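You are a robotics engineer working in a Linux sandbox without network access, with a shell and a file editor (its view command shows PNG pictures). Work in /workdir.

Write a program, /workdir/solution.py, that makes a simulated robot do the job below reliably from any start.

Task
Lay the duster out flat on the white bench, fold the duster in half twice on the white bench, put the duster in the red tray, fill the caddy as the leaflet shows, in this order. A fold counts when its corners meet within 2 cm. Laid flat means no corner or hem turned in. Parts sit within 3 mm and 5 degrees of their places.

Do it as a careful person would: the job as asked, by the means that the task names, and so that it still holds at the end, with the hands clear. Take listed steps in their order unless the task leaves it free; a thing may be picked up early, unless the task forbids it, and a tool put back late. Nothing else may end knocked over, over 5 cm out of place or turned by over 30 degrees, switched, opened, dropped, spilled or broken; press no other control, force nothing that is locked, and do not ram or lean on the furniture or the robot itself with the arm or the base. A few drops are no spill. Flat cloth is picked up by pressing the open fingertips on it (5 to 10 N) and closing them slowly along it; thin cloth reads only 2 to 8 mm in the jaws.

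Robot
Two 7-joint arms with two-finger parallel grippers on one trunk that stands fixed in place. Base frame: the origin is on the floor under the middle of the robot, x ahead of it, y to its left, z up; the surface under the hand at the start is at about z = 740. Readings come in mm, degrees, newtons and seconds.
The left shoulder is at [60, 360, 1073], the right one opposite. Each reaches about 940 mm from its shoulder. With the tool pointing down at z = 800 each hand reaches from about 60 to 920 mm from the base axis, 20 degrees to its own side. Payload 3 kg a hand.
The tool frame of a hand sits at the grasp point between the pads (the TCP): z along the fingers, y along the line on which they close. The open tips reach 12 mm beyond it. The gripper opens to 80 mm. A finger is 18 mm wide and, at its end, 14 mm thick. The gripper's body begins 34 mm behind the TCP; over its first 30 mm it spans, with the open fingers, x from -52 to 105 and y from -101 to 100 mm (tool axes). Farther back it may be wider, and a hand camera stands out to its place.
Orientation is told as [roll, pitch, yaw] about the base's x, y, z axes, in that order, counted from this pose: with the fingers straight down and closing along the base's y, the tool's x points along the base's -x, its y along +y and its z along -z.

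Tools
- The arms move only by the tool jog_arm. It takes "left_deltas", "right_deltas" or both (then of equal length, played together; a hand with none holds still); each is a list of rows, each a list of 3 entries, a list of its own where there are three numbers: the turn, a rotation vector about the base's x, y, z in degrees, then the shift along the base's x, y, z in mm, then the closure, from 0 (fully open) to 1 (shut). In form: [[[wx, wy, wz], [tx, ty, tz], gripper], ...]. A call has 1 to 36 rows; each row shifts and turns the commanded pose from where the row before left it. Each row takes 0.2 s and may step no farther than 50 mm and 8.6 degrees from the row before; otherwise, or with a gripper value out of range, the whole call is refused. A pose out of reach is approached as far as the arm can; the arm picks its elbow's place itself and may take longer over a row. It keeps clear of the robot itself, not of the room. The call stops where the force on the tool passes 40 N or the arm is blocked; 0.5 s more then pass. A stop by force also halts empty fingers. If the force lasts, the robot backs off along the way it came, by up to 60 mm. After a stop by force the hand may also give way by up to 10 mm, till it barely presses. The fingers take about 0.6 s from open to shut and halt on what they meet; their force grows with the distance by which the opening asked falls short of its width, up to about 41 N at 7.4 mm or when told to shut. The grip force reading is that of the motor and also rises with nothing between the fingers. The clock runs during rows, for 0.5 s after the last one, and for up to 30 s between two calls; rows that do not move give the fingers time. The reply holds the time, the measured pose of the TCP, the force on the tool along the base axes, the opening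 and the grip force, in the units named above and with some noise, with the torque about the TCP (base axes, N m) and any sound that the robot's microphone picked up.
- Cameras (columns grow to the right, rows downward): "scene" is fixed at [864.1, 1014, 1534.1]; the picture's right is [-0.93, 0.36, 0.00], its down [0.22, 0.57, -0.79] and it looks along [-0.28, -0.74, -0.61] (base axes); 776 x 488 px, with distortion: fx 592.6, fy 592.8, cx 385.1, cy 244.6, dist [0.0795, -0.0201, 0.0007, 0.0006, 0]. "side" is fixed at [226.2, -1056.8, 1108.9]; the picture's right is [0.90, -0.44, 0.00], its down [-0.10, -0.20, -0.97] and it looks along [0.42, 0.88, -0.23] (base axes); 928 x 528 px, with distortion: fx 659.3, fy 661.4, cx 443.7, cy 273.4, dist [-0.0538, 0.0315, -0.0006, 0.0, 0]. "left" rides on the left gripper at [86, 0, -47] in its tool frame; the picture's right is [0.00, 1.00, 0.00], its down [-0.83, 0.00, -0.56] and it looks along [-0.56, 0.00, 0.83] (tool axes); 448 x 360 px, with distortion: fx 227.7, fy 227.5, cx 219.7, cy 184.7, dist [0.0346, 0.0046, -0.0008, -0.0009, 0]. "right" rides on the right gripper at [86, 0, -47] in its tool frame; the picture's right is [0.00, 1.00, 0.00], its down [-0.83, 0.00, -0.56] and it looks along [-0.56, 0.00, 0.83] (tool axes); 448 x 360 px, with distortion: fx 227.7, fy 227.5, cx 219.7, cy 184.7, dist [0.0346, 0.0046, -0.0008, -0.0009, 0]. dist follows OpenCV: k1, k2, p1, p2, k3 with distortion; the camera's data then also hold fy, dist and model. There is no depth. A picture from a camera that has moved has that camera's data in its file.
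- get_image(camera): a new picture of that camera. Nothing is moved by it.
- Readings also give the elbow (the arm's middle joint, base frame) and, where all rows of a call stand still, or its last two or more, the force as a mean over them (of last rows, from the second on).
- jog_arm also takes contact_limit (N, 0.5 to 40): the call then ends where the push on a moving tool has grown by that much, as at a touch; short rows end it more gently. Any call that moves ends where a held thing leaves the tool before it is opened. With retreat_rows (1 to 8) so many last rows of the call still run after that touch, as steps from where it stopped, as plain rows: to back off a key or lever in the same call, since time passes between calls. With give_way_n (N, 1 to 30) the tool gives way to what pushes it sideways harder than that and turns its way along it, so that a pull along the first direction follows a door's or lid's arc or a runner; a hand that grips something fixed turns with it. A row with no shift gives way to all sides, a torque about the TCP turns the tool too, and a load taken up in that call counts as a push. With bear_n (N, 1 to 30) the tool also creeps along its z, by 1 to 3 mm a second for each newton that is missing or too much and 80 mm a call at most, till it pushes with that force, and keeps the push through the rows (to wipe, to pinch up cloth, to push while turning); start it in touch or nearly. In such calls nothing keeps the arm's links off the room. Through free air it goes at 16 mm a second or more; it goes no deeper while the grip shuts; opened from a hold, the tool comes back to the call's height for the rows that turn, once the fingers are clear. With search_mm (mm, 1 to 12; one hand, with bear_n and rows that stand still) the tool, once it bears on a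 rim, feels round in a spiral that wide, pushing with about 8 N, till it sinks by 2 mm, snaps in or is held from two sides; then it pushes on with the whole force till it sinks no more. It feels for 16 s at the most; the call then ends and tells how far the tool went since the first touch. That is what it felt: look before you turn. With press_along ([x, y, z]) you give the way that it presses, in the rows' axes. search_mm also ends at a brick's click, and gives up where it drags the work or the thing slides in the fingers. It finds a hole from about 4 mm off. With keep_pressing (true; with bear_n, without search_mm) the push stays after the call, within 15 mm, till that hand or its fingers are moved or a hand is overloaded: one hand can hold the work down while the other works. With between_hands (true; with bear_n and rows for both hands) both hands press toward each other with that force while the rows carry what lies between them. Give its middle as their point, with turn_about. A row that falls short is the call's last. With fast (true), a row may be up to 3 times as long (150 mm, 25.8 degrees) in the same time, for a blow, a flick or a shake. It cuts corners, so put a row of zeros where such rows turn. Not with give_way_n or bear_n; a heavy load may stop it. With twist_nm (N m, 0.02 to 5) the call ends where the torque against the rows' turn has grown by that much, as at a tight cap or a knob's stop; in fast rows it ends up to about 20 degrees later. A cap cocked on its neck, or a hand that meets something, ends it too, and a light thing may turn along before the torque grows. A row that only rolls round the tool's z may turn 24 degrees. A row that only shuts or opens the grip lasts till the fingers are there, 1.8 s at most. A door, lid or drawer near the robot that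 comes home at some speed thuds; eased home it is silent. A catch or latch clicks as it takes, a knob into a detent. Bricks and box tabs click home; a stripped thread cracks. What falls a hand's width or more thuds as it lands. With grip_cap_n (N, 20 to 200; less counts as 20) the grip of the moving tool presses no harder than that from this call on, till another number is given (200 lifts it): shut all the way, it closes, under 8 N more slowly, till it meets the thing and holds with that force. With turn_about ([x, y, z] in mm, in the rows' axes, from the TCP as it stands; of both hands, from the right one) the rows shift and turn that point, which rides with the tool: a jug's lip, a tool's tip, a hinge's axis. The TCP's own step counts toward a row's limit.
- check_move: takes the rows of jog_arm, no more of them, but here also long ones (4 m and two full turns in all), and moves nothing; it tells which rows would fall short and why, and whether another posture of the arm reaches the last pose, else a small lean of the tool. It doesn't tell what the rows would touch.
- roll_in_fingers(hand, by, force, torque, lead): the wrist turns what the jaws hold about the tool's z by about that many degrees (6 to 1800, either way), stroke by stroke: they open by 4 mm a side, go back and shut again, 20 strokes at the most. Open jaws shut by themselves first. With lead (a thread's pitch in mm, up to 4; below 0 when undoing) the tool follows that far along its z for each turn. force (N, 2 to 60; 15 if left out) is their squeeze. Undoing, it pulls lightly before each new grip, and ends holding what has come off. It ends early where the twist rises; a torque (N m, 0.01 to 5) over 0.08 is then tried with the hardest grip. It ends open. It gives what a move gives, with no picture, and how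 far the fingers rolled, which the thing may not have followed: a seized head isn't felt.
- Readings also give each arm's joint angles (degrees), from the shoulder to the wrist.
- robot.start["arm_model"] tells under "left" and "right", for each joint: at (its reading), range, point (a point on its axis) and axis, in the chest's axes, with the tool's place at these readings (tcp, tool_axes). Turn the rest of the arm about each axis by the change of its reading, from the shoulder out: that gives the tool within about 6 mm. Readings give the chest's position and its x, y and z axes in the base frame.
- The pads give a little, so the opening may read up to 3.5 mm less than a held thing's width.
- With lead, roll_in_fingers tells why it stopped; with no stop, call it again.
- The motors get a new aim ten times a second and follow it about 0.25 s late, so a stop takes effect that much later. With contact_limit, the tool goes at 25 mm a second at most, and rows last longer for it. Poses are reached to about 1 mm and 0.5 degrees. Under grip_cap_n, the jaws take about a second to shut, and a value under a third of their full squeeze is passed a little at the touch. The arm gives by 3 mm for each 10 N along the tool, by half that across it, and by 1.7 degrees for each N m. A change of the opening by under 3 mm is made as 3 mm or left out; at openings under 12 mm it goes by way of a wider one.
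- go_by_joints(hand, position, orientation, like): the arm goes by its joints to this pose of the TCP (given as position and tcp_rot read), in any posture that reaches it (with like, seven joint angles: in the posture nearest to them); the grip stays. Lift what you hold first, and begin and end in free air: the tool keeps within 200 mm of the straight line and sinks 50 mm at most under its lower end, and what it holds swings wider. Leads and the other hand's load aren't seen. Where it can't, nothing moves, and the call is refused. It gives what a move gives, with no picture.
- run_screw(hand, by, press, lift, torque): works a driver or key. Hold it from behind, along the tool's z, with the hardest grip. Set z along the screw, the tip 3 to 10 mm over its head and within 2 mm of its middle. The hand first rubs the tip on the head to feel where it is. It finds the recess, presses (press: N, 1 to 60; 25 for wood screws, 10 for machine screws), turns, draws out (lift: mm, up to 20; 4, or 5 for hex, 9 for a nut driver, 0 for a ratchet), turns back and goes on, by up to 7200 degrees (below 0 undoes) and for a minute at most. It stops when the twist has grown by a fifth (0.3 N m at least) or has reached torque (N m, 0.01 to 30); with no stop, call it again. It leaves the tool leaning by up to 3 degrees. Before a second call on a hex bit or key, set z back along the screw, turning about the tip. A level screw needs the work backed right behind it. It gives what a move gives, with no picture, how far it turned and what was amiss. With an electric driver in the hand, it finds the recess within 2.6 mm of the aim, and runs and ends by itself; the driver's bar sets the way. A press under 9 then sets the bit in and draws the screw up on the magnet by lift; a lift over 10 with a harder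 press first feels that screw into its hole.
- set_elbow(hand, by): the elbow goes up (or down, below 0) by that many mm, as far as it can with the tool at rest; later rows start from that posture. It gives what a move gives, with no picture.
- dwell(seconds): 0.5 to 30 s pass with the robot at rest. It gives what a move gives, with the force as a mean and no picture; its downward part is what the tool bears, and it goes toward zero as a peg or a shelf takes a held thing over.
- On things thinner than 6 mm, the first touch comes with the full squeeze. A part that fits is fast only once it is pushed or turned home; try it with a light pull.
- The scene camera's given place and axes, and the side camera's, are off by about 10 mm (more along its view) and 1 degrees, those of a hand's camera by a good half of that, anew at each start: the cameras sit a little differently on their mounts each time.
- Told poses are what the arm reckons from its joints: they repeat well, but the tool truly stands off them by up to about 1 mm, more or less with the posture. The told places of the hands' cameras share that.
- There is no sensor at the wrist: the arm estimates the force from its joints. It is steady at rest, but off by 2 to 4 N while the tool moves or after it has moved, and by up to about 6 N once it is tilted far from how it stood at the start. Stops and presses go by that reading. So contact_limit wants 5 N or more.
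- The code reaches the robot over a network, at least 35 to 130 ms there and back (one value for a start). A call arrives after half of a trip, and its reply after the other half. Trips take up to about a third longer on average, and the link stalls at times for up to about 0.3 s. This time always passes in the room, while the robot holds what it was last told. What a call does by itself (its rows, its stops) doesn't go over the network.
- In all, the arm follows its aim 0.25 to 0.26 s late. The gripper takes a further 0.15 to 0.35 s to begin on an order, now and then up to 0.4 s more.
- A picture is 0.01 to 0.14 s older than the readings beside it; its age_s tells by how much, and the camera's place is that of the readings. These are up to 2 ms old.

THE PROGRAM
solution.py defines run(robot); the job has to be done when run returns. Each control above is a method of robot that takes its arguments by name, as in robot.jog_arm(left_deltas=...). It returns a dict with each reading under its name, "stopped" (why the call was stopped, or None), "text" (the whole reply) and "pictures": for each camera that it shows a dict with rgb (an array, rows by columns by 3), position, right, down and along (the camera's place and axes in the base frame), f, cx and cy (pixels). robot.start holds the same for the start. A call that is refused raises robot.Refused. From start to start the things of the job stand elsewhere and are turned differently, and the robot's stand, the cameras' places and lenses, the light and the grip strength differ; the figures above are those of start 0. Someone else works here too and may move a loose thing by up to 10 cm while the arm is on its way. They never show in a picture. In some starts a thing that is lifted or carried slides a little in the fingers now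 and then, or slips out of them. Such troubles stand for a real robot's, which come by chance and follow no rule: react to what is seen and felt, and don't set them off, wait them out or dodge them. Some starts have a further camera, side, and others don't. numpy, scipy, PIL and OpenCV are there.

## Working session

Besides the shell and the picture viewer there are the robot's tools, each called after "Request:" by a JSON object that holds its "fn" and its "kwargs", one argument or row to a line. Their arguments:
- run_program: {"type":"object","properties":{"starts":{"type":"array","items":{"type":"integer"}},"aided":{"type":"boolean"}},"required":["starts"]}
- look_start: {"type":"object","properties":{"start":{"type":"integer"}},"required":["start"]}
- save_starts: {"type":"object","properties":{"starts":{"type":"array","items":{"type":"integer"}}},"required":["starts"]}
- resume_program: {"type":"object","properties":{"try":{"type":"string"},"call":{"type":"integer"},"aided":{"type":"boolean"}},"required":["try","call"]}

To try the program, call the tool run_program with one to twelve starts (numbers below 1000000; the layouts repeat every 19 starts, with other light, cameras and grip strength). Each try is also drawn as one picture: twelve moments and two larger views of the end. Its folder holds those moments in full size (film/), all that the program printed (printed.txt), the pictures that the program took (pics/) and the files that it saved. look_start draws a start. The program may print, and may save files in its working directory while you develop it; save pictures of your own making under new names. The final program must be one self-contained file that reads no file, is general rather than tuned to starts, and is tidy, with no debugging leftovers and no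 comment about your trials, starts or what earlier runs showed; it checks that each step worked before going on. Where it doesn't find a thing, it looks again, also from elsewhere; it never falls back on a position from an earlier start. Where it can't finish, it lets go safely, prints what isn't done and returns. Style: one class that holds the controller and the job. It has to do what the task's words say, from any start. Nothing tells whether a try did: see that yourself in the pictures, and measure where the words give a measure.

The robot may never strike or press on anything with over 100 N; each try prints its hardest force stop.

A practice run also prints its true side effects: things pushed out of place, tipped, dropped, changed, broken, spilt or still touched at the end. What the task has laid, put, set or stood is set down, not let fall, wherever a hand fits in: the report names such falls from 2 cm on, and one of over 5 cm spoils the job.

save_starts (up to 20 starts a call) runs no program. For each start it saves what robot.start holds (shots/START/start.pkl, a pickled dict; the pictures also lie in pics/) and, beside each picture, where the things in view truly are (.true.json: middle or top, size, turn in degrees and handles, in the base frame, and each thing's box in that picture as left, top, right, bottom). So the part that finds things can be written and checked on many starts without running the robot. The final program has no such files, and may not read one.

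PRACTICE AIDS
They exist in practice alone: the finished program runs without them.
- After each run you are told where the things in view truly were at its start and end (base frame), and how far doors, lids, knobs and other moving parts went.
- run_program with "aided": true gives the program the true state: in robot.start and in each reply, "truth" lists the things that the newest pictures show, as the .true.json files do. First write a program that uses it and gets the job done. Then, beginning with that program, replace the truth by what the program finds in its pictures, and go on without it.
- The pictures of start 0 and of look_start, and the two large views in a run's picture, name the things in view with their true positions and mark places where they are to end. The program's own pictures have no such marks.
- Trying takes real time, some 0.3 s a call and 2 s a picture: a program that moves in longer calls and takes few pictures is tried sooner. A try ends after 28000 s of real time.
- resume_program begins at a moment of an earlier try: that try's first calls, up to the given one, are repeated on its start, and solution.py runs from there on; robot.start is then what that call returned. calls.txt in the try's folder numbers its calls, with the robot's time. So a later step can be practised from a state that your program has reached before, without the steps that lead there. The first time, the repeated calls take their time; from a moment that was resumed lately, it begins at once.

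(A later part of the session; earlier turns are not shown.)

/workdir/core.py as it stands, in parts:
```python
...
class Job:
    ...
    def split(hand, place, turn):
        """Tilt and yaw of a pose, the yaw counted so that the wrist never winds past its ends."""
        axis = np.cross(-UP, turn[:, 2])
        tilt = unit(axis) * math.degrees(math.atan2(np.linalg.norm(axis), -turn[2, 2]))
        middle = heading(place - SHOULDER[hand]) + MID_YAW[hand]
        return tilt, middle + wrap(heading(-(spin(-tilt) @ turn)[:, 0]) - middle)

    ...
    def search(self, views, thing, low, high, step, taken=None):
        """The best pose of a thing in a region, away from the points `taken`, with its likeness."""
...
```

Request:
{"fn": "run_program", "kwargs": {
  "starts": [0,1,2,4,5,7,8,9,10,12,13,17],
  "aided": true
}}

```text
start 0: the program ran to its end; ended at 1017 s after 576 calls; force stops 14, the hardest at 40 N; side effects: kit tray was pushed out of place; kit cloth is still touched; picture: runs/016_start0/film.png
truly, at the start (base frame, mm): duster middle [550.0, -4.0, 762.0], its own corners [[452.0, 65.0, 750.0], [511.0, -35.0, 742.0], [512.0, -84.0, 755.0], [622.0, 50.0, 741.0]], 28% lying open; white bench top [648.0, 50.0, 740.0], turned -90.0 degrees; red tray top [498.0, -275.0, 744.0], turned -90.0 degrees; cleaning caddy middle [621.0, 270.0, 757.0], turned -176.0 degrees; alcohol bottle middle [447.0, 396.0, 792.0], turned -6.0 degrees; swab tube middle [419.0, 326.0, 791.0], turned 10.0 degrees; contact cleaner can middle [482.0, 592.0, 794.0], turned -78.0 degrees; inspection loupe middle [414.0, 464.0, 769.0], turned 41.0 degrees; abrasive block middle [525.0, 416.0, 772.0], turned -118.0 degrees; grease pot middle [448.0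, 218.0, 770.0], turned 63.0 degrees; terminal brush middle [355.0, 509.0, 781.0], turned -93.0 degrees; red tray middle [498.0, -275.0, 752.0], turned -90.0 degrees; leaflet middle [854.0, 342.0, 873.0], turned -87.0 degrees
truly, at the end (base frame, mm): duster middle [527.0, -218.0, 742.0], its own corners [[369.0, -390.0, 741.0], [363.0, -62.0, 741.0], [661.0, -53.0, 741.0], [656.0, -368.0, 758.0]], 90% lying open; white bench top [648.0, 50.0, 740.0], turned -90.0 degrees; red tray top [868.0, -394.0, 744.0], turned -90.0 degrees; cleaning caddy middle [621.0, 270.0, 757.0], turned -176.0 degrees; alcohol bottle middle [447.0, 396.0, 792.0], turned -6.0 degrees; swab tube middle [419.0, 326.0, 791.0], turned 10.0 degrees; contact cleaner can middle [482.0, 592.0, 794.0], turned -78.0 degrees; inspection loupe middle [414.0, 464.0, 769.0], turned 41.0 degrees; abrasive block middle [525.0, 416.0, 772.0], turned -118.0 degrees; grease pot middle [448.0, 218.0, 770.0], turned 63.0 degrees; terminal brush middle [355.0, 509.0, 781.0], turned -93.0 degrees; red tray middle [868.0, -394.0, 752.0], turned -90.0 degrees

start 1: the program ran to its end; ended at 965 s after 504 calls; force stops 9, the hardest at 40 N; side effects: kit tray was pushed out of place; kit cloth is still touched; picture: runs/016_start1/film.png
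truly, at the start (base frame, mm): duster middle [618.0, -84.0, 762.0], its own corners [[515.0, -71.0, 747.0], [587.0, -127.0, 741.0], [587.0, -180.0, 749.0], [633.0, 16.0, 741.0]], 21% lying open; white bench top [698.0, -50.0, 740.0], turned -90.0 degrees; red tray top [548.0, -375.0, 744.0], turned -90.0 degrees; cleaning caddy middle [615.0, 269.0, 757.0], turned 142.0 degrees; alcohol bottle middle [440.0, 329.0, 792.0], turned 83.0 degrees; swab tube middle [372.0, 362.0, 791.0], turned -125.0 degrees; contact cleaner can middle [422.0, 74.0, 794.0], turned 111.0 degrees; inspection loupe middle [432.0, 415.0, 769.0], turned 81.0 degrees; abrasive block middle [587.0, 87.0, 772.0], turned -123.0 degrees; grease pot middle [399.0, 484.0, 770.0], turned 10.0 degrees; terminal brush middle [522.0, 475.0, 781.0], turned 139.0 degrees; leaflet middle [860.0, 168.0, 873.0], turned -90.0 degrees; red tray middle [548.0, -375.0, 752.0], turned -90.0 degrees
truly, at the end (base frame, mm): duster middle [408.0, -139.0, 988.0], its own corners [[456.0, -157.0, 902.0], [367.0, -104.0, 793.0], [493.0, -133.0, 922.0], [426.0, -186.0, 1147.0]], 14% lying open; white bench top [698.0, -50.0, 740.0], turned -90.0 degrees; red tray top [919.0, -494.0, 744.0], turned -90.0 degrees; cleaning caddy middle [615.0, 269.0, 757.0], turned 142.0 degrees; alcohol bottle middle [440.0, 329.0, 792.0], turned 83.0 degrees; swab tube middle [372.0, 362.0, 791.0], turned -125.0 degrees; contact cleaner can middle [422.0, 74.0, 794.0], turned 111.0 degrees; inspection loupe middle [432.0, 415.0, 769.0], turned 81.0 degrees; abrasive block middle [587.0, 87.0, 772.0], turned -123.0 degrees; grease pot middle [399.0, 484.0, 770.0], turned 10.0 degrees; terminal brush middle [522.0, 475.0, 781.0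], turned 139.0 degrees

start 2: the program ran to its end; ended at 62 s after 45 calls; force stops 0; side effects: kit tray was pushed out of place; picture: runs/016_start2/film.png
truly, at the start (base frame, mm): duster middle [625.0, -122.0, 760.0], its own corners [[535.0, -35.0, 753.0], [558.0, -129.0, 742.0], [564.0, -223.0, 744.0], [697.0, -52.0, 741.0]], 24% lying open; white bench top [648.0, -50.0, 740.0], turned -90.0 degrees; red tray top [498.0, -375.0, 744.0], turned -90.0 degrees; cleaning caddy middle [627.0, 150.0, 757.0], turned -177.0 degrees; alcohol bottle middle [479.0, 39.0, 792.0], turned -163.0 degrees; swab tube middle [410.0, 399.0, 791.0], turned -166.0 degrees; contact cleaner can middle [435.0, 150.0, 794.0], turned -65.0 degrees; inspection loupe middle [435.0, 295.0, 769.0], turned 65.0 degrees; abrasive block middle [541.0, 294.0, 772.0], turned 130.0 degrees; grease pot middle [480.0, 481.0, 770.0], turned 82.0 degrees; terminal brush middle [360.0, 384.0, 781.0], turned 119.0 degrees; leaflet middle [866.0, 223.0, 873.0], turned -90.0 degrees; red tray middle [498.0, -375.0, 752.0], turned -90.0 degrees
truly, at the end (base frame, mm): duster middle [625.0, -122.0, 760.0], its own corners [[535.0, -35.0, 753.0], [558.0, -129.0, 742.0], [564.0, -223.0, 744.0], [697.0, -52.0, 741.0]], 24% lying open; white bench top [648.0, -50.0, 740.0], turned -90.0 degrees; red tray top [870.0, -494.0, 744.0], turned -90.0 degrees; cleaning caddy middle [627.0, 150.0, 757.0], turned -177.0 degrees; alcohol bottle middle [479.0, 39.0, 792.0], turned -163.0 degrees; swab tube middle [410.0, 399.0, 791.0], turned -166.0 degrees; contact cleaner can middle [435.0, 150.0, 794.0], turned -65.0 degrees; inspection loupe middle [435.0, 295.0, 769.0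], turned 65.0 degrees; abrasive block middle [541.0, 294.0, 772.0], turned 130.0 degrees; grease pot middle [480.0, 481.0, 770.0], turned 82.0 degrees; terminal brush middle [360.0, 384.0, 781.0], turned 119.0 degrees; red tray middle [870.0, -494.0, 752.0], turned -90.0 degrees

start 4: the program ran to its end; ended at 66 s after 45 calls; force stops 0; side effects: kit tray was pushed out of place; picture: runs/016_start4/film.png
truly, at the start (base frame, mm): duster middle [583.0, -17.0, 761.0], its own corners [[490.0, 55.0, 741.0], [559.0, -33.0, 741.0], [547.0, -68.0, 751.0], [652.0, 66.0, 741.0]], 25% lying open; white bench top [648.0, 50.0, 740.0], turned -90.0 degrees; red tray top [498.0, -275.0, 744.0], turned -90.0 degrees; cleaning caddy middle [615.0, 296.0, 757.0], turned 35.0 degrees; alcohol bottle middle [328.0, 433.0, 792.0], turned -119.0 degrees; swab tube middle [339.0, 507.0, 791.0], turned 49.0 degrees; contact cleaner can middle [431.0, 587.0, 794.0], turned -142.0 degrees; inspection loupe middle [403.0, 330.0, 769.0], turned 61.0 degrees; abrasive block middle [401.0, 247.0, 772.0], turned -85.0 degrees; grease pot middle [445.0, 458.0, 770.0], turned -86.0 degrees; terminal brush middle [536.0, 133.0, 781.0], turned 44.0 degrees; red tray middle [498.0, -275.0, 752.0], turned -90.0 degrees
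truly, at the end (base frame, mm): duster middle [583.0, -17.0, 761.0], its own corners [[490.0, 55.0, 741.0], [559.0, -33.0, 741.0], [547.0, -68.0, 751.0], [652.0, 66.0, 741.0]], 25% lying open; white bench top [648.0, 50.0, 740.0], turned -90.0 degrees; red tray top [868.0, -393.0, 744.0], turned -90.0 degrees; cleaning caddy middle [615.0, 296.0, 757.0], turned 35.0 degrees; alcohol bottle middle [328.0, 433.0, 792.0], turned -119.0 degrees; swab tube middle [339.0, 507.0, 791.0], turned 49.0 degrees; contact cleaner can middle [431.0, 587.0, 794.0], turned -142.0 degrees; inspection loupe middle [403.0, 330.0, 769.0], turned 61.0 degrees; abrasive block middle [401.0, 247.0, 772.0], turned -85.0 degrees; grease pot middle [445.0, 458.0, 770.0], turned -86.0 degrees; terminal brush middle [536.0, 133.0, 781.0], turned 44.0 degrees; red tray middle [868.0, -393.0, 752.0], turned -90.0 degrees

start 5: the program ran to its end; ended at 1009 s after 537 calls; force stops 2, the hardest at 40 N; side effects: kit tray was pushed out of place; kit cloth is still touched; picture: runs/016_start5/film.png
truly, at the start (base frame, mm): duster middle [614.0, -78.0, 764.0], its own corners [[524.0, -16.0, 752.0], [551.0, -94.0, 742.0], [565.0, -138.0, 741.0], [667.0, -25.0, 741.0]], 23% lying open; white bench top [748.0, -50.0, 740.0], turned -90.0 degrees; red tray top [598.0, -375.0, 744.0], turned -90.0 degrees; cleaning caddy middle [704.0, 179.0, 757.0], turned 116.0 degrees; alcohol bottle middle [466.0, 270.0, 792.0], turned 69.0 degrees; swab tube middle [494.0, 371.0, 791.0], turned 94.0 degrees; contact cleaner can middle [554.0, 224.0, 794.0], turned 12.0 degrees; inspection loupe middle [516.0, 74.0, 769.0], turned -83.0 degrees; abrasive block middle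 [478.0, 438.0, 772.0], turned 157.0 degrees; grease pot middle [601.0, 347.0, 770.0], turned -19.0 degrees; terminal brush middle [539.0, 133.0, 781.0], turned 179.0 degrees; red tray middle [598.0, -375.0, 752.0], turned -90.0 degrees; leaflet middle [953.0, 213.0, 873.0], turned -98.0 degrees
truly, at the end (base frame, mm): duster middle [663.0, -287.0, 751.0], its own corners [[513.0, -263.0, 741.0], [712.0, -50.0, 758.0], [549.0, -311.0, 742.0], [697.0, -470.0, 741.0]], 38% lying open; white bench top [748.0, -50.0, 740.0], turned -90.0 degrees; red tray top [944.0, -491.0, 744.0], turned -90.0 degrees; cleaning caddy middle [704.0, 179.0, 757.0], turned 116.0 degrees; alcohol bottle middle [466.0, 270.0, 792.0], turned 69.0 degrees; swab tube middle [494.0, 371.0, 791.0], turned 94.0 degrees; contact cleaner can middle [554.0, 224.0, 794.0], turned 12.0 degrees; inspection loupe middle [516.0, 74.0, 769.0], turned -83.0 degrees; abrasive block middle [478.0, 438.0, 772.0], turned 157.0 degrees; grease pot middle [601.0, 347.0, 770.0], turned -19.0 degrees; terminal brush middle [539.0, 133.0, 781.0], turned 179.0 degrees; red tray middle [944.0, -491.0, 752.0], turned -90.0 degrees; leaflet middle [953.0, 213.0, 873.0], turned -98.0 degrees

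start 7: the program ran to its end; ended at 63 s after 45 calls; force stops 0; side effects: kit tray was pushed out of place; picture: runs/016_start7/film.png
truly, at the start (base frame, mm): duster middle [589.0, -24.0, 762.0], its own corners [[516.0, 68.0, 741.0], [571.0, -38.0, 741.0], [597.0, -191.0, 741.0], [631.0, 47.0, 741.0]], 31% lying open; white bench top [648.0, -50.0, 740.0], turned -90.0 degrees; red tray top [498.0, -375.0, 744.0], turned -90.0 degrees; cleaning caddy middle [595.0, 293.0, 757.0], turned 95.0 degrees; alcohol bottle middle [500.0, 473.0, 792.0], turned 126.0 degrees; swab tube middle [451.0, 308.0, 791.0], turned 71.0 degrees; contact cleaner can middle [332.0, 104.0, 794.0], turned 123.0 degrees; inspection loupe middle [445.0, 389.0, 769.0], turned 157.0 degrees; abrasive block middle [427.0, 66.0, 772.0], turned 92.0 degrees; grease pot middle [493.0, 70.0, 770.0], turned -123.0 degrees; terminal brush middle [440.0, 205.0, 781.0], turned 92.0 degrees; leaflet middle [809.0, 313.0, 873.0], turned -91.0 degrees; red tray middle [498.0, -375.0, 752.0], turned -90.0 degrees
truly, at the end (base frame, mm): duster middle [589.0, -24.0, 762.0], its own corners [[516.0, 68.0, 741.0], [571.0, -38.0, 741.0], [597.0, -191.0, 741.0], [631.0, 47.0, 741.0]], 31% lying open; red tray top [866.0, -493.0, 744.0], turned -90.0 degrees; cleaning caddy middle [595.0, 293.0, 757.0], turned 95.0 degrees; alcohol bottle middle [500.0, 473.0, 792.0], turned 126.0 degrees; swab tube middle [451.0, 308.0, 791.0], turned 71.0 degrees; contact cleaner can middle [332.0, 104.0, 794.0], turned 123.0 degrees; inspection loupe middle [445.0, 389.0, 769.0], turned 157.0 degrees; abrasive block middle [427.0, 66.0, 772.0], turned 92.0 degrees; grease pot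 middle [493.0, 70.0, 770.0], turned -123.0 degrees; terminal brush middle [440.0, 205.0, 781.0], turned 92.0 degrees; red tray middle [866.0, -493.0, 752.0], turned -90.0 degrees

start 8: the program ran to its end; ended at 826 s after 393 calls; force stops 0; side effects: kit tray was pushed out of place; picture: runs/016_start8/film.png
truly, at the start (base frame, mm): duster middle [676.0, 35.0, 765.0], its own corners [[589.0, 96.0, 752.0], [617.0, 19.0, 755.0], [612.0, -38.0, 741.0], [725.0, 128.0, 741.0]], 23% lying open; white bench top [748.0, 50.0, 740.0], turned -90.0 degrees; red tray top [598.0, -275.0, 744.0], turned -90.0 degrees; cleaning caddy middle [729.0, 270.0, 757.0], turned 75.0 degrees; alcohol bottle middle [626.0, 464.0, 792.0], turned 160.0 degrees; swab tube middle [537.0, 111.0, 791.0], turned -91.0 degrees; contact cleaner can middle [494.0, 430.0, 794.0], turned -141.0 degrees; inspection loupe middle [531.0, 255.0, 769.0], turned 39.0 degrees; abrasive block middle [595.0, 558.0, 772.0], turned 48.0 degrees; grease pot middle [707.0, 508.0, 770.0], turned 25.0 degrees; terminal brush middle [563.0, 491.0, 781.0], turned -69.0 degrees; red tray middle [598.0, -275.0, 752.0], turned -90.0 degrees
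truly, at the end (base frame, mm): duster middle [610.0, -200.0, 742.0], its own corners [[452.0, -22.0, 741.0], [458.0, -338.0, 754.0], [765.0, -378.0, 741.0], [786.0, -49.0, 742.0]], 100% lying open; white bench top [748.0, 50.0, 740.0], turned -90.0 degrees; red tray top [954.0, -393.0, 744.0], turned -90.0 degrees; cleaning caddy middle [729.0, 270.0, 757.0], turned 75.0 degrees; alcohol bottle middle [626.0, 464.0, 792.0], turned 160.0 degrees; swab tube middle [537.0, 111.0, 791.0], turned -91.0 degrees; contact cleaner can middle [494.0, 430.0, 794.0], turned -141.0 degrees; inspection loupe middle [531.0, 255.0, 769.0], turned 39.0 degrees; abrasive block middle [595.0, 558.0, 772.0], turned 48.0 degrees; grease pot middle [707.0, 508.0, 770.0], turned 25.0 degrees; terminal brush middle [563.0, 491.0, 781.0], turned -69.0 degrees; red tray middle [954.0, -393.0, 752.0], turned -90.0 degrees

start 9: the program ran to its end; ended at 83 s after 57 calls; force stops 0; side effects: kit tray was pushed out of place; picture: runs/016_start9/film.png
truly, at the start (base frame, mm): duster middle [452.0, -127.0, 763.0], its own corners [[359.0, -64.0, 752.0], [406.0, -143.0, 757.0], [414.0, -190.0, 756.0], [524.0, -72.0, 741.0]], 26% lying open; white bench top [598.0, -50.0, 740.0], turned -90.0 degrees; red tray top [448.0, -375.0, 744.0], turned -90.0 degrees; cleaning caddy middle [528.0, 171.0, 757.0], turned 105.0 degrees; alcohol bottle middle [351.0, 209.0, 792.0], turned 8.0 degrees; swab tube middle [381.0, 494.0, 791.0], turned -41.0 degrees; contact cleaner can middle [332.0, 322.0, 794.0], turned -30.0 degrees; inspection loupe middle [395.0, 305.0, 769.0], turned 2.0 degrees; abrasive block middle [563.0, 401.0, 772.0], turned 174.0 degrees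; grease pot middle [388.0, 53.0, 770.0], turned 99.0 degrees; terminal brush middle [477.0, 453.0, 781.0], turned -1.0 degrees; red tray middle [448.0, -375.0, 752.0], turned -90.0 degrees; leaflet middle [780.0, 196.0, 873.0], turned -89.0 degrees
truly, at the end (base frame, mm): duster middle [452.0, -128.0, 763.0], its own corners [[359.0, -64.0, 752.0], [406.0, -143.0, 757.0], [405.0, -208.0, 766.0], [524.0, -72.0, 741.0]], 27% lying open; white bench top [598.0, -50.0, 740.0], turned -90.0 degrees; red tray top [818.0, -493.0, 744.0], turned -90.0 degrees; cleaning caddy middle [528.0, 171.0, 757.0], turned 105.0 degrees; alcohol bottle middle [351.0, 209.0, 792.0], turned 8.0 degrees; swab tube middle [381.0, 494.0, 791.0], turned -41.0 degrees; contact cleaner can middle [332.0, 322.0, 794.0], turned -30.0 degrees; inspection loupe middle [395.0, 305.0, 769.0], turned 2.0 degrees; abrasive block middle [563.0, 401.0, 772.0], turned 174.0 degrees; grease pot middle [388.0, 53.0, 770.0], turned 99.0 degrees; terminal brush middle [477.0, 453.0, 781.0], turned -1.0 degrees; red tray middle [818.0, -493.0, 752.0], turned -90.0 degrees; leaflet middle [780.0, 196.0, 873.0], turned -89.0 degrees

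start 10: the program ran to its end; ended at 842 s after 420 calls; force stops 0; side effects: kit tray was pushed out of place; picture: runs/016_start10/film.png
truly, at the start (base frame, mm): duster middle [624.0, -121.0, 763.0], its own corners [[550.0, -24.0, 741.0], [583.0, -131.0, 741.0], [564.0, -223.0, 742.0], [707.0, -76.0, 741.0]], 28% lying open; white bench top [748.0, -50.0, 740.0], turned -90.0 degrees; red tray top [598.0, -375.0, 744.0], turned -90.0 degrees; cleaning caddy middle [720.0, 296.0, 757.0], turned 38.0 degrees; alcohol bottle middle [424.0, 51.0, 792.0], turned 112.0 degrees; swab tube middle [543.0, 407.0, 791.0], turned 70.0 degrees; contact cleaner can middle [493.0, 125.0, 794.0], turned -135.0 degrees; inspection loupe middle [443.0, 259.0, 769.0], turned 122.0 degrees; abrasive block middle [518.0, 330.0, 772.0], turned 28.0 degrees; grease pot middle [640.0, 71.0, 770.0], turned -168.0 degrees; terminal brush middle [708.0, 56.0, 781.0], turned -96.0 degrees; red tray middle [598.0, -375.0, 752.0], turned -90.0 degrees
truly, at the end (base frame, mm): duster middle [605.0, -209.0, 743.0], its own corners [[434.0, -361.0, 743.0], [756.0, -357.0, 756.0], [760.0, -168.0, 745.0], [445.0, -125.0, 752.0]], 77% lying open; white bench top [748.0, -50.0, 740.0], turned -90.0 degrees; red tray top [943.0, -490.0, 744.0], turned -90.0 degrees; cleaning caddy middle [720.0, 296.0, 757.0], turned 38.0 degrees; alcohol bottle middle [424.0, 51.0, 792.0], turned 112.0 degrees; swab tube middle [543.0, 407.0, 791.0], turned 70.0 degrees; contact cleaner can middle [493.0, 125.0, 794.0], turned -135.0 degrees; inspection loupe middle [443.0, 259.0, 769.0], turned 122.0 degrees; abrasive block middle [518.0, 330.0, 772.0], turned 28.0 degrees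; grease pot middle [640.0, 71.0, 770.0], turned -168.0 degrees; terminal brush middle [708.0, 56.0, 781.0], turned -96.0 degrees; leaflet middle [971.0, 241.0, 873.0], turned -91.0 degrees; red tray middle [943.0, -490.0, 752.0], turned -90.0 degrees

start 12: the program ran to its end; ended at 921 s after 477 calls; force stops 7, the hardest at 40 N; side effects: kit tray was pushed out of place; kit cloth is still touched; picture: runs/016_start12/film.png
truly, at the start (base frame, mm): duster middle [670.0, 71.0, 764.0], its own corners [[584.0, 146.0, 745.0], [614.0, 53.0, 741.0], [631.0, 34.0, 751.0], [733.0, 156.0, 741.0]], 25% lying open; white bench top [698.0, 50.0, 740.0], turned -90.0 degrees; red tray top [548.0, -275.0, 744.0], turned -90.0 degrees; cleaning caddy middle [692.0, 369.0, 757.0], turned -61.0 degrees; alcohol bottle middle [384.0, 392.0, 792.0], turned 174.0 degrees; swab tube middle [554.0, 440.0, 791.0], turned 85.0 degrees; contact cleaner can middle [542.0, 288.0, 794.0], turned 110.0 degrees; inspection loupe middle [551.0, 186.0, 769.0], turned -135.0 degrees; abrasive block middle [401.0, 565.0, 772.0], turned -20.0 degrees; grease pot middle [457.0, 496.0, 770.0], turned 156.0 degrees; terminal brush middle [424.0, 233.0, 781.0], turned -162.0 degrees; red tray middle [548.0, -275.0, 752.0], turned -90.0 degrees
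truly, at the end (base frame, mm): duster middle [511.0, -280.0, 754.0], its own corners [[374.0, -170.0, 748.0], [504.0, -288.0, 741.0], [618.0, -449.0, 765.0], [581.0, -290.0, 741.0]], 35% lying open; white bench top [698.0, 50.0, 740.0], turned -90.0 degrees; red tray top [920.0, -394.0, 744.0], turned -90.0 degrees; cleaning caddy middle [692.0, 369.0, 757.0], turned -61.0 degrees; alcohol bottle middle [384.0, 392.0, 792.0], turned 174.0 degrees; swab tube middle [554.0, 440.0, 791.0], turned 85.0 degrees; contact cleaner can middle [542.0, 288.0, 794.0], turned 110.0 degrees; inspection loupe middle [551.0, 186.0, 769.0], turned -135.0 degrees; abrasive block middle [401.0, 565.0, 772.0], turned -20.0 degrees; grease pot middle [457.0, 496.0, 770.0], turned 156.0 degrees; terminal brush middle [424.0, 233.0, 781.0], turned -162.0 degrees; red tray middle [920.0, -394.0, 752.0], turned -90.0 degrees

start 13: the program ran to its end; ended at 905 s after 474 calls; force stops 2, the hardest at 40 N; side effects: kit tray was pushed out of place; kit cloth is still touched; picture: runs/016_start13/film.png
truly, at the start (base frame, mm): duster middle [653.0, 4.0, 761.0], its own corners [[553.0, 67.0, 760.0], [603.0, -29.0, 757.0], [617.0, -88.0, 774.0], [732.0, 54.0, 741.0]], 29% lying open; white bench top [698.0, 0.0, 740.0], turned -90.0 degrees; red tray top [548.0, -325.0, 744.0], turned -90.0 degrees; cleaning caddy middle [687.0, 360.0, 757.0], turned -128.0 degrees; alcohol bottle middle [385.0, 302.0, 792.0], turned -64.0 degrees; swab tube middle [496.0, 564.0, 791.0], turned -122.0 degrees; contact cleaner can middle [603.0, 117.0, 794.0], turned 169.0 degrees; inspection loupe middle [453.0, 428.0, 769.0], turned 112.0 degrees; abrasive block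 middle [527.0, 83.0, 772.0], turned 88.0 degrees; grease pot middle [495.0, 359.0, 770.0], turned -13.0 degrees; terminal brush middle [507.0, 269.0, 781.0], turned -56.0 degrees; red tray middle [548.0, -325.0, 752.0], turned -90.0 degrees
truly, at the end (base frame, mm): duster middle [556.0, -214.0, 746.0], its own corners [[392.0, -61.0, 745.0], [721.0, -82.0, 741.0], [722.0, -283.0, 741.0], [411.0, -294.0, 741.0]], 74% lying open; white bench top [698.0, 0.0, 740.0], turned -90.0 degrees; red tray top [918.0, -445.0, 744.0], turned -90.0 degrees; cleaning caddy middle [687.0, 360.0, 757.0], turned -128.0 degrees; alcohol bottle middle [385.0, 302.0, 792.0], turned -64.0 degrees; swab tube middle [496.0, 564.0, 791.0], turned -122.0 degrees; contact cleaner can middle [603.0, 117.0, 794.0], turned 169.0 degrees; inspection loupe middle [453.0, 428.0, 769.0], turned 112.0 degrees; abrasive block middle [527.0, 83.0, 772.0], turned 88.0 degrees; grease pot middle [495.0, 359.0, 770.0], turned -13.0 degrees; terminal brush middle [507.0, 269.0, 781.0], turned -56.0 degrees; red tray middle [918.0, -445.0, 752.0], turned -90.0 degrees

start 17: the program ran to its end; ended at 776 s after 383 calls; force stops 5, the hardest at 40 N; side effects: kit tray was pushed out of place; kit cloth is still touched; picture: runs/016_start17/film.png
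truly, at the start (base frame, mm): duster middle [489.0, -39.0, 763.0], its own corners [[382.0, -2.0, 757.0], [453.0, -66.0, 750.0], [462.0, -127.0, 758.0], [541.0, 44.0, 741.0]], 28% lying open; white bench top [598.0, -50.0, 740.0], turned -90.0 degrees; red tray top [448.0, -375.0, 744.0], turned -90.0 degrees; cleaning caddy middle [583.0, 359.0, 757.0], turned -18.0 degrees; alcohol bottle middle [295.0, 4.0, 792.0], turned -6.0 degrees; swab tube middle [302.0, 119.0, 791.0], turned 82.0 degrees; contact cleaner can middle [524.0, 51.0, 794.0], turned 27.0 degrees; inspection loupe middle [514.0, 118.0, 769.0], turned -49.0 degrees; abrasive block middle [630.0, 114.0, 772.0], turned -26.0 degrees; grease pot middle [447.0, 201.0, 770.0], turned -146.0 degrees; terminal brush middle [417.0, 80.0, 781.0], turned -93.0 degrees; red tray middle [448.0, -375.0, 752.0], turned -90.0 degrees; leaflet middle [833.0, 282.0, 873.0], turned -91.0 degrees
truly, at the end (base frame, mm): duster middle [505.0, -298.0, 742.0], its own corners [[340.0, -466.0, 741.0], [342.0, -138.0, 741.0], [674.0, -131.0, 741.0], [648.0, -459.0, 755.0]], 98% lying open; white bench top [598.0, -50.0, 740.0], turned -90.0 degrees; red tray top [819.0, -494.0, 744.0], turned -91.0 degrees; cleaning caddy middle [583.0, 359.0, 757.0], turned -18.0 degrees; alcohol bottle middle [295.0, 4.0, 792.0], turned -6.0 degrees; swab tube middle [302.0, 119.0, 791.0], turned 82.0 degrees; contact cleaner can middle [524.0, 51.0, 794.0], turned 27.0 degrees; inspection loupe middle [514.0, 118.0, 769.0], turned -49.0 degrees; abrasive block middle [630.0, 114.0, 772.0], turned -26.0 degrees; grease pot middle [447.0, 201.0, 770.0], turned -146.0 degrees; terminal brush middle [417.0, 80.0, 781.0], turned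 -93.0 degrees; red tray middle [819.0, -494.0, 752.0], turned -91.0 degrees; leaflet middle [833.0, 282.0, 873.0], turned -91.0 degrees
```

```bash
cd /workdir; for s in 2 9; do tail -n 9 runs/016_start$s/log.txt | cut -c1-220; done; cat > seq.py <<'E'
import sys,re,glob
for d in sys.argv[1:]:
    out=[]
    for l in open('runs/'+d+'/log.txt'):
        n=int(re.match(r'\[ *(\d+)',l).group(1)); t=l[l.find(']')+2:]
        if t.startswith('spread'): out.append(' %d:%s'%(n,t.split()[1][1:] if t.split()[1][0]=='0' else '1'))
        elif t.startswith('draw_out'): out.append('D')
        elif t.startswith('DO'): out.append({'hem':'H','edge':'E','ends':'T'}.get(t.split()[1],t.split()[1])+('d' if re.search(r'(50, 58|60, 72)',t) else ''))
        elif t.startswith('pinched') and re.search(r': 0\.[0-8]',t): out.append('x')
        elif t.startswith('STOP') and '40 N' in t: out.append('!')
        elif t.startswith('STOP') and 'left the tool' in t: out.append('s')
        elif t.startswith('set_down'): out.append('~')
        elif t.startswith('wiped'): out.append(' W')
        elif t.startswith(('FOLD','STOW','END','CRASH')): out.append(' <'+t.strip()[:90]+'>')
    print(d[4:],''.join(out))
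E
python3 seq.py 016_start{0,1,5,8,10,12,13,17}
```

```text
[ 19  22.3|  71] SURVEY edges 3 -2 {'caddy': [-0.2, 0.3], 'tray': [2.9, -0.8], 'block': [0.3, 0.6], 'loupe': [-0.3, 0.6], 'brush': [0.1, 1.1], 'bottle': [-1.8, 0.3], 'tube': [-0.1, 1.2], 'can': [-1.6, 1.1], 'pot': [0.7, 
[ 19  22.3|  71] zone [ 520. -266.    0.] parking [ 871. -495.    0.]
[ 22  31.6|  84] see_tray [ 501.3 -375.7   -0. ] 0.72
[ 31  47.9| 115] see_tray [ 9.609e+02 -4.960e+02  3.000e-01] 0.52
[ 33  49.2| 119] see_tray [ 9.650e+02 -4.958e+02  3.000e-01] 0.56
[ 35  50.6| 124] see_tray [1051.9 -490.     3.3] 0.59
[ 37  51.9| 128] see_tray [ 956.2 -495.8    0. ] 0.59
[ 39  53.2| 134] see_tray [ 9.455e+02 -4.961e+02  1.000e-01] 0.56
[ 45  62.0| 146] END GiveUp('the tray could not be slid to its place')
[ 19  22.2|  69] SURVEY edges -1 0 {'caddy': [-0.2, 0.9], 'tray': [-1.0, 0.6], 'loupe': [0.2, 1.0], 'block': [-0.5, 1.0], 'pot': [-0.2, 1.4], 'bottle': [0.2, 0.7], 'brush': [0.1, 1.0], 'can': [-0.1, 0.3], 'tube': [-0.3, 
[ 19  22.2|  69] zone [ 499. -253.    0.] parking [ 817. -493.    0.]
[ 22  31.2|  84] see_tray [ 4.468e+02 -3.745e+02 -2.000e-01] 0.74
[ 31  44.5| 118] see_tray [ 9.028e+02 -4.934e+02 -6.000e-01] 0.62
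[ 39  57.8| 141] see_tray [ 8.981e+02 -4.936e+02 -4.000e-01] 0.64
[ 47  70.7| 162] see_tray [1052.8 -463.2    3.3] 0.56
[ 49  72.2| 167] see_tray [ 996.3 -499.1   -3.3] 0.59
[ 51  73.8| 171] see_tray [ 8.990e+02 -4.934e+02 -5.000e-01] 0.62
[ 57  82.5| 184] END GiveUp('the tray could not be slid to its place')
start0  34:.26D 48:.28D 63:.31T 82:.42Ed 98:.81H!x 112:.83H W 133:.99H! W 159:1H!x W 180:.99H W 204:.98H!!!sx W 229:1H W 255:1H!x W 276:.98H!x W 300:.99H! W 322:1H! W 345:1H W 368:1H!x W 390:.98Hx W 412:.98H! W <FOLD1 [[-16.0, -14.0, 1.0], [-29.0, -25.0, 14.0]]> 452:.49Ed 467:.71Hx 480:.70H 495:.90H!x 509:.90H!x 523:.88Hx 538:.85Hx 551:.83H 566:.91H <END TimeUp()>
start1  38:.18D 54:.29T 70:.46Ed!x 85:.46Ed 103:.80Hsx 117:.77H W 142:.97H! 157:.97H!x 171:.98H! W 194:.97H 213:.89H 230:.97H W 251:1H!x W 272:.97H 287:1E! W 316:.99H! 331:.91H!x 345:.90E! W 368:.97Hsx 382:.96Hx 398:.96H <FOLD1 [[-2.0, 5.0, 0.0], [-3.0, 6.0, 6.0]]> <FOLD2 spread 70 [[3, -19, -1], [-25, 22, -5], [-15, 6, -2], [36, -9, 9]]> 449:.27D 462:.28D 476:.27D 492:.36Ts~ <END TimeUp()>
start5  45:.20D 58:.33D 73:.29T! 90:.59H W 117:.98Hx W 137:.98Hx W 157:.95Hx W 178:.95H 192:.87H 208:.89Hx 223:.87H 238:.90Hx 251:.88H 269:.89Hx 284:.88H W 307:1Hsx W 328:.99H W 349:1H 366:.89Hx 380:.88H 396:.89Hsx 411:.88Hx 426:.88H W <FOLD1 [[39.0, 1.0, 0.0], [-40.0, 1.0, 0.0]]> <FOLD2 spread 104 [[25, -45, -3], [15, -26, -2], [-16, 51, -2], [-24, 21, 7]]> 480:.28D 494:.34D 507:.35T! 524:.50T <END TimeUp()>
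start8  34:.21D 49:.31D 64:.27T 82:.35D 98:.36D 113:.28T 130:.41T 145:.40T 160:.43D 174:.28D 187:.25T 202:.29D 218:.30D 233:.28T 252:.47Ts 270:.44T 287:.67H 302:.98H 318:1H 334:.88H 349:.99H 364:.90H 379:.90H <END TimeUp()>
start10  47:.27D 62:.26D 77:.24T~ 97:.31D 111:.29D 128:.21T 147:.44E 164:.46T 182:.66Hsx 197:.62Hx 213:.62D 229:.32D 244:.29Ts 262:.47T 279:.45E 297:.98H W <FOLD1 [[-2.0, 10.0, 1.0], [14.0, 10.0, 2.0]]> 336:.50Ed 353:.43E 370:.76E 387:.81Hsx 401:.81Hx 417:.78H <END TimeUp()>
start12  36:.23D 51:.26D 66:.35T 85:.48Ed 104:.62Hx 118:.61H 133:.87Hx 145:.84H W 166:.99H! W 190:.96Hsx W 212:.98Hx W 235:.97H! 250:.99H! W 272:.99H!x W 293:.97Hx W 315:.97H!x W 336:.98H! 350:1H! W <FOLD1 [[39.0, 2.0, 0.0], [-1.0, -11.0, 11.0]]> 391:.49Ed 407:.42T 423:.44D 438:.31D 452:.35T 468:.35D <END TimeUp()>
start13  34:.29D 49:.29D 65:.32T 82:.41Ed 100:.36D 115:.35D 130:.30T! 148:.48E W 175:.97Hsx 188:.96H 202:.88Hx 217:.90H W 240:.99Hsx 254:.99H!x 268:.98Hx 285:.98Hx 298:.98H W 321:.99Hx W <FOLD1 [[19.0, 15.0, 0.0], [29.0, 6.0, 0.0]]> <FOLD2 spread 103 [[5, -28, 0], [29, -46, -4], [-31, 38, -4], [-4, 36, 6]]> 369:.28D 385:.35D 402:.39T 419:.45Ed 435:.66E 450:.80Hx 465:.80H <END TimeUp()>
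start17  34:.27D 47:.32D 61:.37T 78:.43T 93:.39Edx 108:.38D 121:.25D 137:.30T! 154:.43E 170:.42D 184:.29D 200:.25T 216:.42Ed 233:.29D 246:.25D!! 263:.27T 283:.47T 299:.50Ed 316:.45D 329:.28D!! 346:.36T 362:.60E W <END TimeUp()>
```

```bash
cd /workdir; sed -n '/^\[ 98/,/^\[230/p' runs/016_start0/log.txt | grep -v -e joints -e TRUE | sed 's/np.float64//g; s/stopped in row//; s/the force on the tool//' | cut -c1-200
```

```text
[ 98 182.1| 600] spread 0.81 stale 0 draws 0
[ 99 182.1| 600] DO hem 57 [([430.0, -21.0], 18.0, -6.0), ([382.0, -349.0], 18.0, 2.0)] lean 10
[102 189.2| 612] press {'left': ((754.7), (-5.3)), 'right': ((755.2), (-4.9))}
[103 190.4| 615] press {'left': ((754.5), (-3.2)), 'right': ((755.0), (-2.6))}
[104 191.5| 618] press {'left': ((754.4), (-0.4)), 'right': ((754.9), (-0.1))}
[105 193.4| 625] STOP  7 (right hand):  passed its limit at 40 N (the reading [ 407. -334.  756.] [0.5, 0.3, 1.3]
[105 193.4| 625] closed {'left': ((756.9), (-8.9)), 'right': ((755.9), (-7.2))}
[106 194.1| 628] pinched {'left': 2.2, 'right': 0.0}
[112 203.3| 648] spread 0.83 stale 0 draws 0
[113 203.3| 649] DO hem 59 [([425.0, -18.0], 11.0, -6.0), ([382.0, -347.0], 18.0, 10.0)] lean 10
[116 210.3| 663] press {'left': ((754.7), (-3.3)), 'right': ((754.9), (-3.5))}
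[117 211.5| 667] press {'left': ((754.5), (-1.8)), 'right': ((754.9), (-1.9))}
[118 213.9| 678] closed {'left': ((754.6), (2.8)), 'right': ((755.1), (-4.4))}
[119 214.8| 682] pinched {'left': 1.8, 'right': 2.5}
[126 231.5| 745] sheet [[345, -60], [362, -395], [693, -383], [677, -54]] [335. 330. 329. 332.] stray 6.0 cut 8.7
[129 237.2| 756] wiped right [ 691. -384.    0.] 4.0 [ 694.4 -385.5  757. ] [-0.5, -0.3, -0.2]
[133 241.4| 767] sheet [[344, -60], [362, -395], [692, -384], [676, -55]] [335. 330. 329. 332.] stray 5.8 cut 8.7
[133 241.4| 767] spread 0.99 stale 0 draws 0
[134 241.4| 768] DO hem 85 [([345.0, -61.0], 28.0, 2.0), ([363.0, -396.0], 11.0, 10.0)] lean 10
[137 248.9| 778] press {'left': ((755.3), (-3.3)), 'right': ((754.9), (-6.0))}
[138 250.1| 781] press {'left': ((755.3), (-2.9)), 'right': ((754.7), (-4.3))}
[139 251.2| 787] press {'left': ((755.2), (-0.7)), 'right': ((754.6), (-2.0))}
[140 252.4| 790] press {'left': ((755.2), (-1.2)), 'right': ((754.4), (2.9))}
[142 255.5| 801] STOP  8 (right hand):  passed its limit at 40 N (the reading [ 396. -384.  755.] [0.0, 0.1, 1.0]
[142 255.5| 801] closed {'left': ((756.0), (-9.4)), 'right': ((754.9), (-8.8))}
[143 256.3| 804] pinched {'left': 2.0, 'right': 2.5}
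[150 275.6| 857] left unwound [30.0, -30.0, -9.0, 147.0, -5.0, 63.0, -66.0]
[152 279.0| 865] sheet [[349, -79], [378, -413], [711, -381], [680, -49]] [336. 335. 333. 333.] stray 3.4 cut 5.6
[155 285.0| 875] wiped right [ 713. -386.    0.] 4.0 [ 715.7 -388.3  757.4] [0.0, 2.4, 0.0]
[159 289.4| 884] sheet [[349, -79], [378, -414], [711, -381], [681, -49]] [336. 335. 333. 333.] stray 3.9 cut 5.6
[159 289.4| 884] spread 1.01 stale 0 draws 0
[160 289.4| 885] DO hem 84 [([348.0, -79.0], 11.0, -6.0), ([377.0, -414.0], 28.0, 2.0)] lean 10
[163 296.9| 897] press {'left': ((754.7), (-6.5)), 'right': ((755.5), (-5.8))}
[164 298.0| 900] press {'left': ((754.5), (-3.3)), 'right': ((755.1), (-3.1))}
[165 299.2| 903] press {'left': ((754.4), (-0.8)), 'right': ((755.0), (0.1))}
[166 301.2| 910] STOP  8 (right hand):  passed its limit at 40 N (the reading [ 401. -384.  755.] [-0.3, 0.7, 2.9]
[166 301.2| 910] closed {'left': ((754.9), (-7.8)), 'right': ((755.1), (-5.0))}
[167 302.0| 913] pinched {'left': 1.8, 'right': 0.0}
[173 310.0| 928] sheet [[344, -80], [376, -410], [702, -383], [674, -50]] [332. 328. 334. 332.] stray 7.9 cut 11.5
[176 316.0| 939] wiped right [ 714. -396.    0.] 4.0 [ 716.  -398.4  758. ] [-2.3, 0.8, -0.9]
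[180 320.4| 948] sheet [[344, -80], [375, -410], [702, -383], [675, -51]] [332. 327. 333. 332.] stray 7.9 cut 11.3
[180 320.4| 948] spread 0.99 stale 0 draws 0
[181 320.4| 948] DO hem 66 [([701.0, -384.0], 11.0, 10.0), ([673.0, -50.0], 28.0, 10.0)] lean 10
[184 327.9| 959] press {'left': ((754.5), (-8.8)), 'right': ((754.3), (-7.4))}
[185 329.1| 962] press {'left': ((754.3), (-6.4)), 'right': ((753.6), (-4.4))}
[186 330.2| 965] press {'left': ((754.2), (-3.4)), 'right': ((753.5), (-2.1))}
[187 331.4| 970] press {'left': ((754.1), (-1.3)), 'right': ((753.5), (-2.2))}
[189 334.9| 981] closed {'left': ((754.6), (-2.3)), 'right': ((753.6), (-2.4))}
[190 336.2| 984] pinched {'left': 2.2, 'right': 2.0}
[197 354.0|1046] sheet [[342, -359], [677, -373], [679, -43], [359, -25]] [335. 330. 321. 335.] stray 6.1 cut 8.8
[200 361.8|1058] wiped right [ 682. -379.    0.] 4.0 [ 684.5 -382.8  757.9] [-0.3, 0.1, 0.7]
[204 368.1|1072] sheet [[341, -359], [676, -373], [679, -43], [359, -24]] [335. 330. 321. 335.] stray 6.0 cut 9.1
[204 368.1|1072] spread 0.98 stale 0 draws 0
[205 368.1|1072] DO hem 79 [([359.0, -24.0], 28.0, 10.0), ([342.0, -358.0], 18.0, 2.0)] lean 10
[208 375.6|1082] press {'left': ((754.9), (-9.3)), 'right': ((755.1), (-5.0))}
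[209 376.8|1086] press {'left': ((754.6), (-7.1)), 'right': ((754.5), (-3.1))}
[210 377.9|1090] press {'left': ((754.2), (-4.2)), 'right': ((754.7), (-6.2))}
[211 379.0|1094] STOP  3 (right hand):  passed its limit at 40 N (the reading [ 347. -341.  754.] [-1.1, 0.5, 2.1]
[211 379.0|1094] press {'left': ((754.2), (-7.6)), 'right': ((754.5), (-6.6))}
[212 380.3|1099] STOP  3 (right hand):  passed its limit at 40 N (the reading [ 348. -342.  755.] [-0.7, -0.2, -0.2]
[213 380.9|1101] STOP  1 (right hand):  passed its limit at 40 N (the reading [ 348. -341.  754.] [-0.9, 4.4, 19.3]
[213 380.9|1101] closed {'left': ((754.2), (-7.7)), 'right': ((754.2), (10.6))}
[214 382.1|1104] STOP  1 (left hand): the held thing left the tool; the commanded pose is now the  [ 348. -341.  773.] [-2.6, 0.6, -1.0]
[214 382.1|1104] pinched {'left': 1.8, 'right': 0.0}
[220 391.1|1121] right unwound [-7.0, -30.0, -6.0, 147.0, -3.0, 63.0, -101.0]
[222 394.6|1127] sheet [[336, -357], [671, -367], [674, -34], [346, -23]] [335. 333. 328. 335.] stray 8.6 cut 12.9
[225 400.8|1136] wiped right [ 680. -377.    0.] 4.0 [ 683.2 -380.4  758.2] [0.4, 0.9, -1.0]
[229 405.1|1144] sheet [[336, -358], [671, -367], [674, -35], [347, -23]] [335. 333. 328. 334.] stray 8.7 cut 12.7
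[229 405.1|1144] spread 1.00 stale 0 draws 0
[230 405.1|1146] DO hem 75 [([337.0, -358.0], 28.0, 10.0), ([670.0, -367.0], 11.0, 10.0)] lean 10
```

```bash
cd /workdir; cat > pin.py <<'E'
import re,glob,sys,numpy as np,ast
R=[]
for f in sorted(glob.glob('runs/%s_*/log.txt'%sys.argv[1])):
    cur=None
    for l in open(f):
        t=l[l.find(']')+2:].replace('np.float64','')
        if t.startswith('DO'):
            m=re.match(r'DO (\w+) \S+ (\[.*\]) lean',t); e=ast.literal_eval(m.group(2)); a,b=e
            h=np.degrees(np.arctan2(a[0][1]-b[0][1],a[0][0]-b[0][0]))%360
            if not 25<h<205: a,b=b,a
            cur=dict(kind=m.group(1),left=a,right=b,stop=[],f=f[9:-8],press=None,closed=None)
        elif t.startswith('draw_out'):
            p=[float(x) for x in re.findall(r'-?\d+\.',t)[:2]]; cur=dict(kind='D',right=(p,0,0),stop=[],f=f[9:-8],press=None,closed=None)
        elif cur and t.startswith('STOP') and '40 N' in t: cur['stop'].append('right' if 'right hand' in t else 'left')
        elif cur and t.startswith('press'): cur['press']=ast.literal_eval(t[6:])
        elif cur and t.startswith('closed'): cur['closed']=ast.literal_eval(t[7:])
        elif cur and t.startswith('pinched'):
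            w=ast.literal_eval(t[8:])
            for h in w:
                p=cur[h][0]; R.append(dict(kind=cur['kind'],hand=h,d=np.hypot(p[0]-60,p[1]-(360 if h=='left' else -360)),m=cur[h][1],i=cur[h][2],w=w[h],stop=h in cur['stop'],other=bool(cur['stop']) and h not in cur['stop'],f=cur['f'],p=p))
            cur=None
def tab(key,rows):
    for k in sorted(set(map(key,rows))):
        s=[r for r in rows if key(r)==k]; print('  ',k,'n',len(s),'stop',sum(r['stop'] for r in s),'fail',sum(r['w']<0.85 for r in s),'w',np.round(np.percentile([r['w'] for r in s],[25,50,75]),1))
print('by dist'); tab(lambda r:(r['hand'],int(r['d']//50*50)),R)
H=[r for r in R if r['kind']=='hem' and not r['stop']]
print('inset (no stop)'); tab(lambda r:(r['hand'],r['i']),H); print('margin'); tab(lambda r:(r['m'],r['i']),H)
print('kind'); tab(lambda r:r['kind'],R)
E
python3 pin.py 016
```

```text
by dist
   ('left', 450) n 5 stop 0 fail 0 w [2.2 2.2 2.5]
   ('left', 500) n 43 stop 0 fail 14 w [0.  2.  2.4]
   ('left', 550) n 35 stop 0 fail 10 w [0.  1.8 2.2]
   ('left', 600) n 7 stop 0 fail 0 w [2.8 2.8 2.9]
   ('left', 650) n 14 stop 3 fail 2 w [1.8 2.2 3.3]
   ('left', 700) n 18 stop 1 fail 0 w [2.4 3.2 4.4]
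   ('left', 750) n 26 stop 0 fail 3 w [2.1 2.8 3.6]
   ('left', 800) n 2 stop 0 fail 0 w [2.6 2.9 3.2]
   ('right', 250) n 4 stop 4 fail 1 w [1.6 2.2 2.3]
   ('right', 300) n 37 stop 25 fail 12 w [0.  1.9 2.4]
   ('right', 350) n 36 stop 1 fail 4 w [1.9 2.2 2.5]
   ('right', 400) n 24 stop 0 fail 4 w [1.7 2.2 2.6]
   ('right', 450) n 9 stop 0 fail 0 w [2.5 2.8 3.1]
   ('right', 500) n 12 stop 0 fail 0 w [2.3 2.5 2.8]
   ('right', 550) n 17 stop 0 fail 0 w [2.5 2.9 3.6]
   ('right', 600) n 23 stop 0 fail 1 w [2.4 2.8 3.6]
   ('right', 650) n 25 stop 1 fail 0 w [2.4 3.2 3.7]
   ('right', 700) n 5 stop 0 fail 2 w [0.  1.9 2.4]
   ('right', 750) n 3 stop 0 fail 1 w [1.4 2.9 3.3]
inset (no stop)
   ('left', -6.0) n 38 stop 0 fail 20 w [0.  0.2 2. ]
   ('left', 2.0) n 24 stop 0 fail 7 w [0.  1.9 2.2]
   ('left', 10.0) n 34 stop 0 fail 1 w [2.2 2.4 2.7]
   ('right', -6.0) n 23 stop 0 fail 10 w [0.  1.8 2. ]
   ('right', 2.0) n 18 stop 0 fail 5 w [0.4 2.  2.3]
   ('right', 10.0) n 29 stop 0 fail 0 w [2.2 2.4 2.5]
margin
   (11.0, -6.0) n 22 stop 0 fail 11 w [0.  0.8 1.9]
   (11.0, 2.0) n 12 stop 0 fail 3 w [1.1 1.8 2. ]
   (11.0, 10.0) n 22 stop 0 fail 1 w [2.2 2.2 2.5]
   (18.0, -6.0) n 25 stop 0 fail 9 w [0.  1.8 2.1]
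   (18.0, 2.0) n 11 stop 0 fail 5 w [0.  1.8 2. ]
   (18.0, 10.0) n 18 stop 0 fail 0 w [2.3 2.5 2.5]
   (28.0, -6.0) n 14 stop 0 fail 10 w [0.  0.  1.5]
   (28.0, 2.0) n 19 stop 0 fail 4 w [1.9 2.2 2.2]
   (28.0, 10.0) n 23 stop 0 fail 0 w [2.2 2.4 2.6]
kind
   D n 45 stop 2 fail 0 w [2.5 2.8 3.2]
   edge n 44 stop 3 fail 2 w [2.3 2.5 3. ]
   ends n 64 stop 4 fail 0 w [2.8 3.6 4.5]
   hem n 192 stop 26 fail 52 w [0.  2.  2.4]
```

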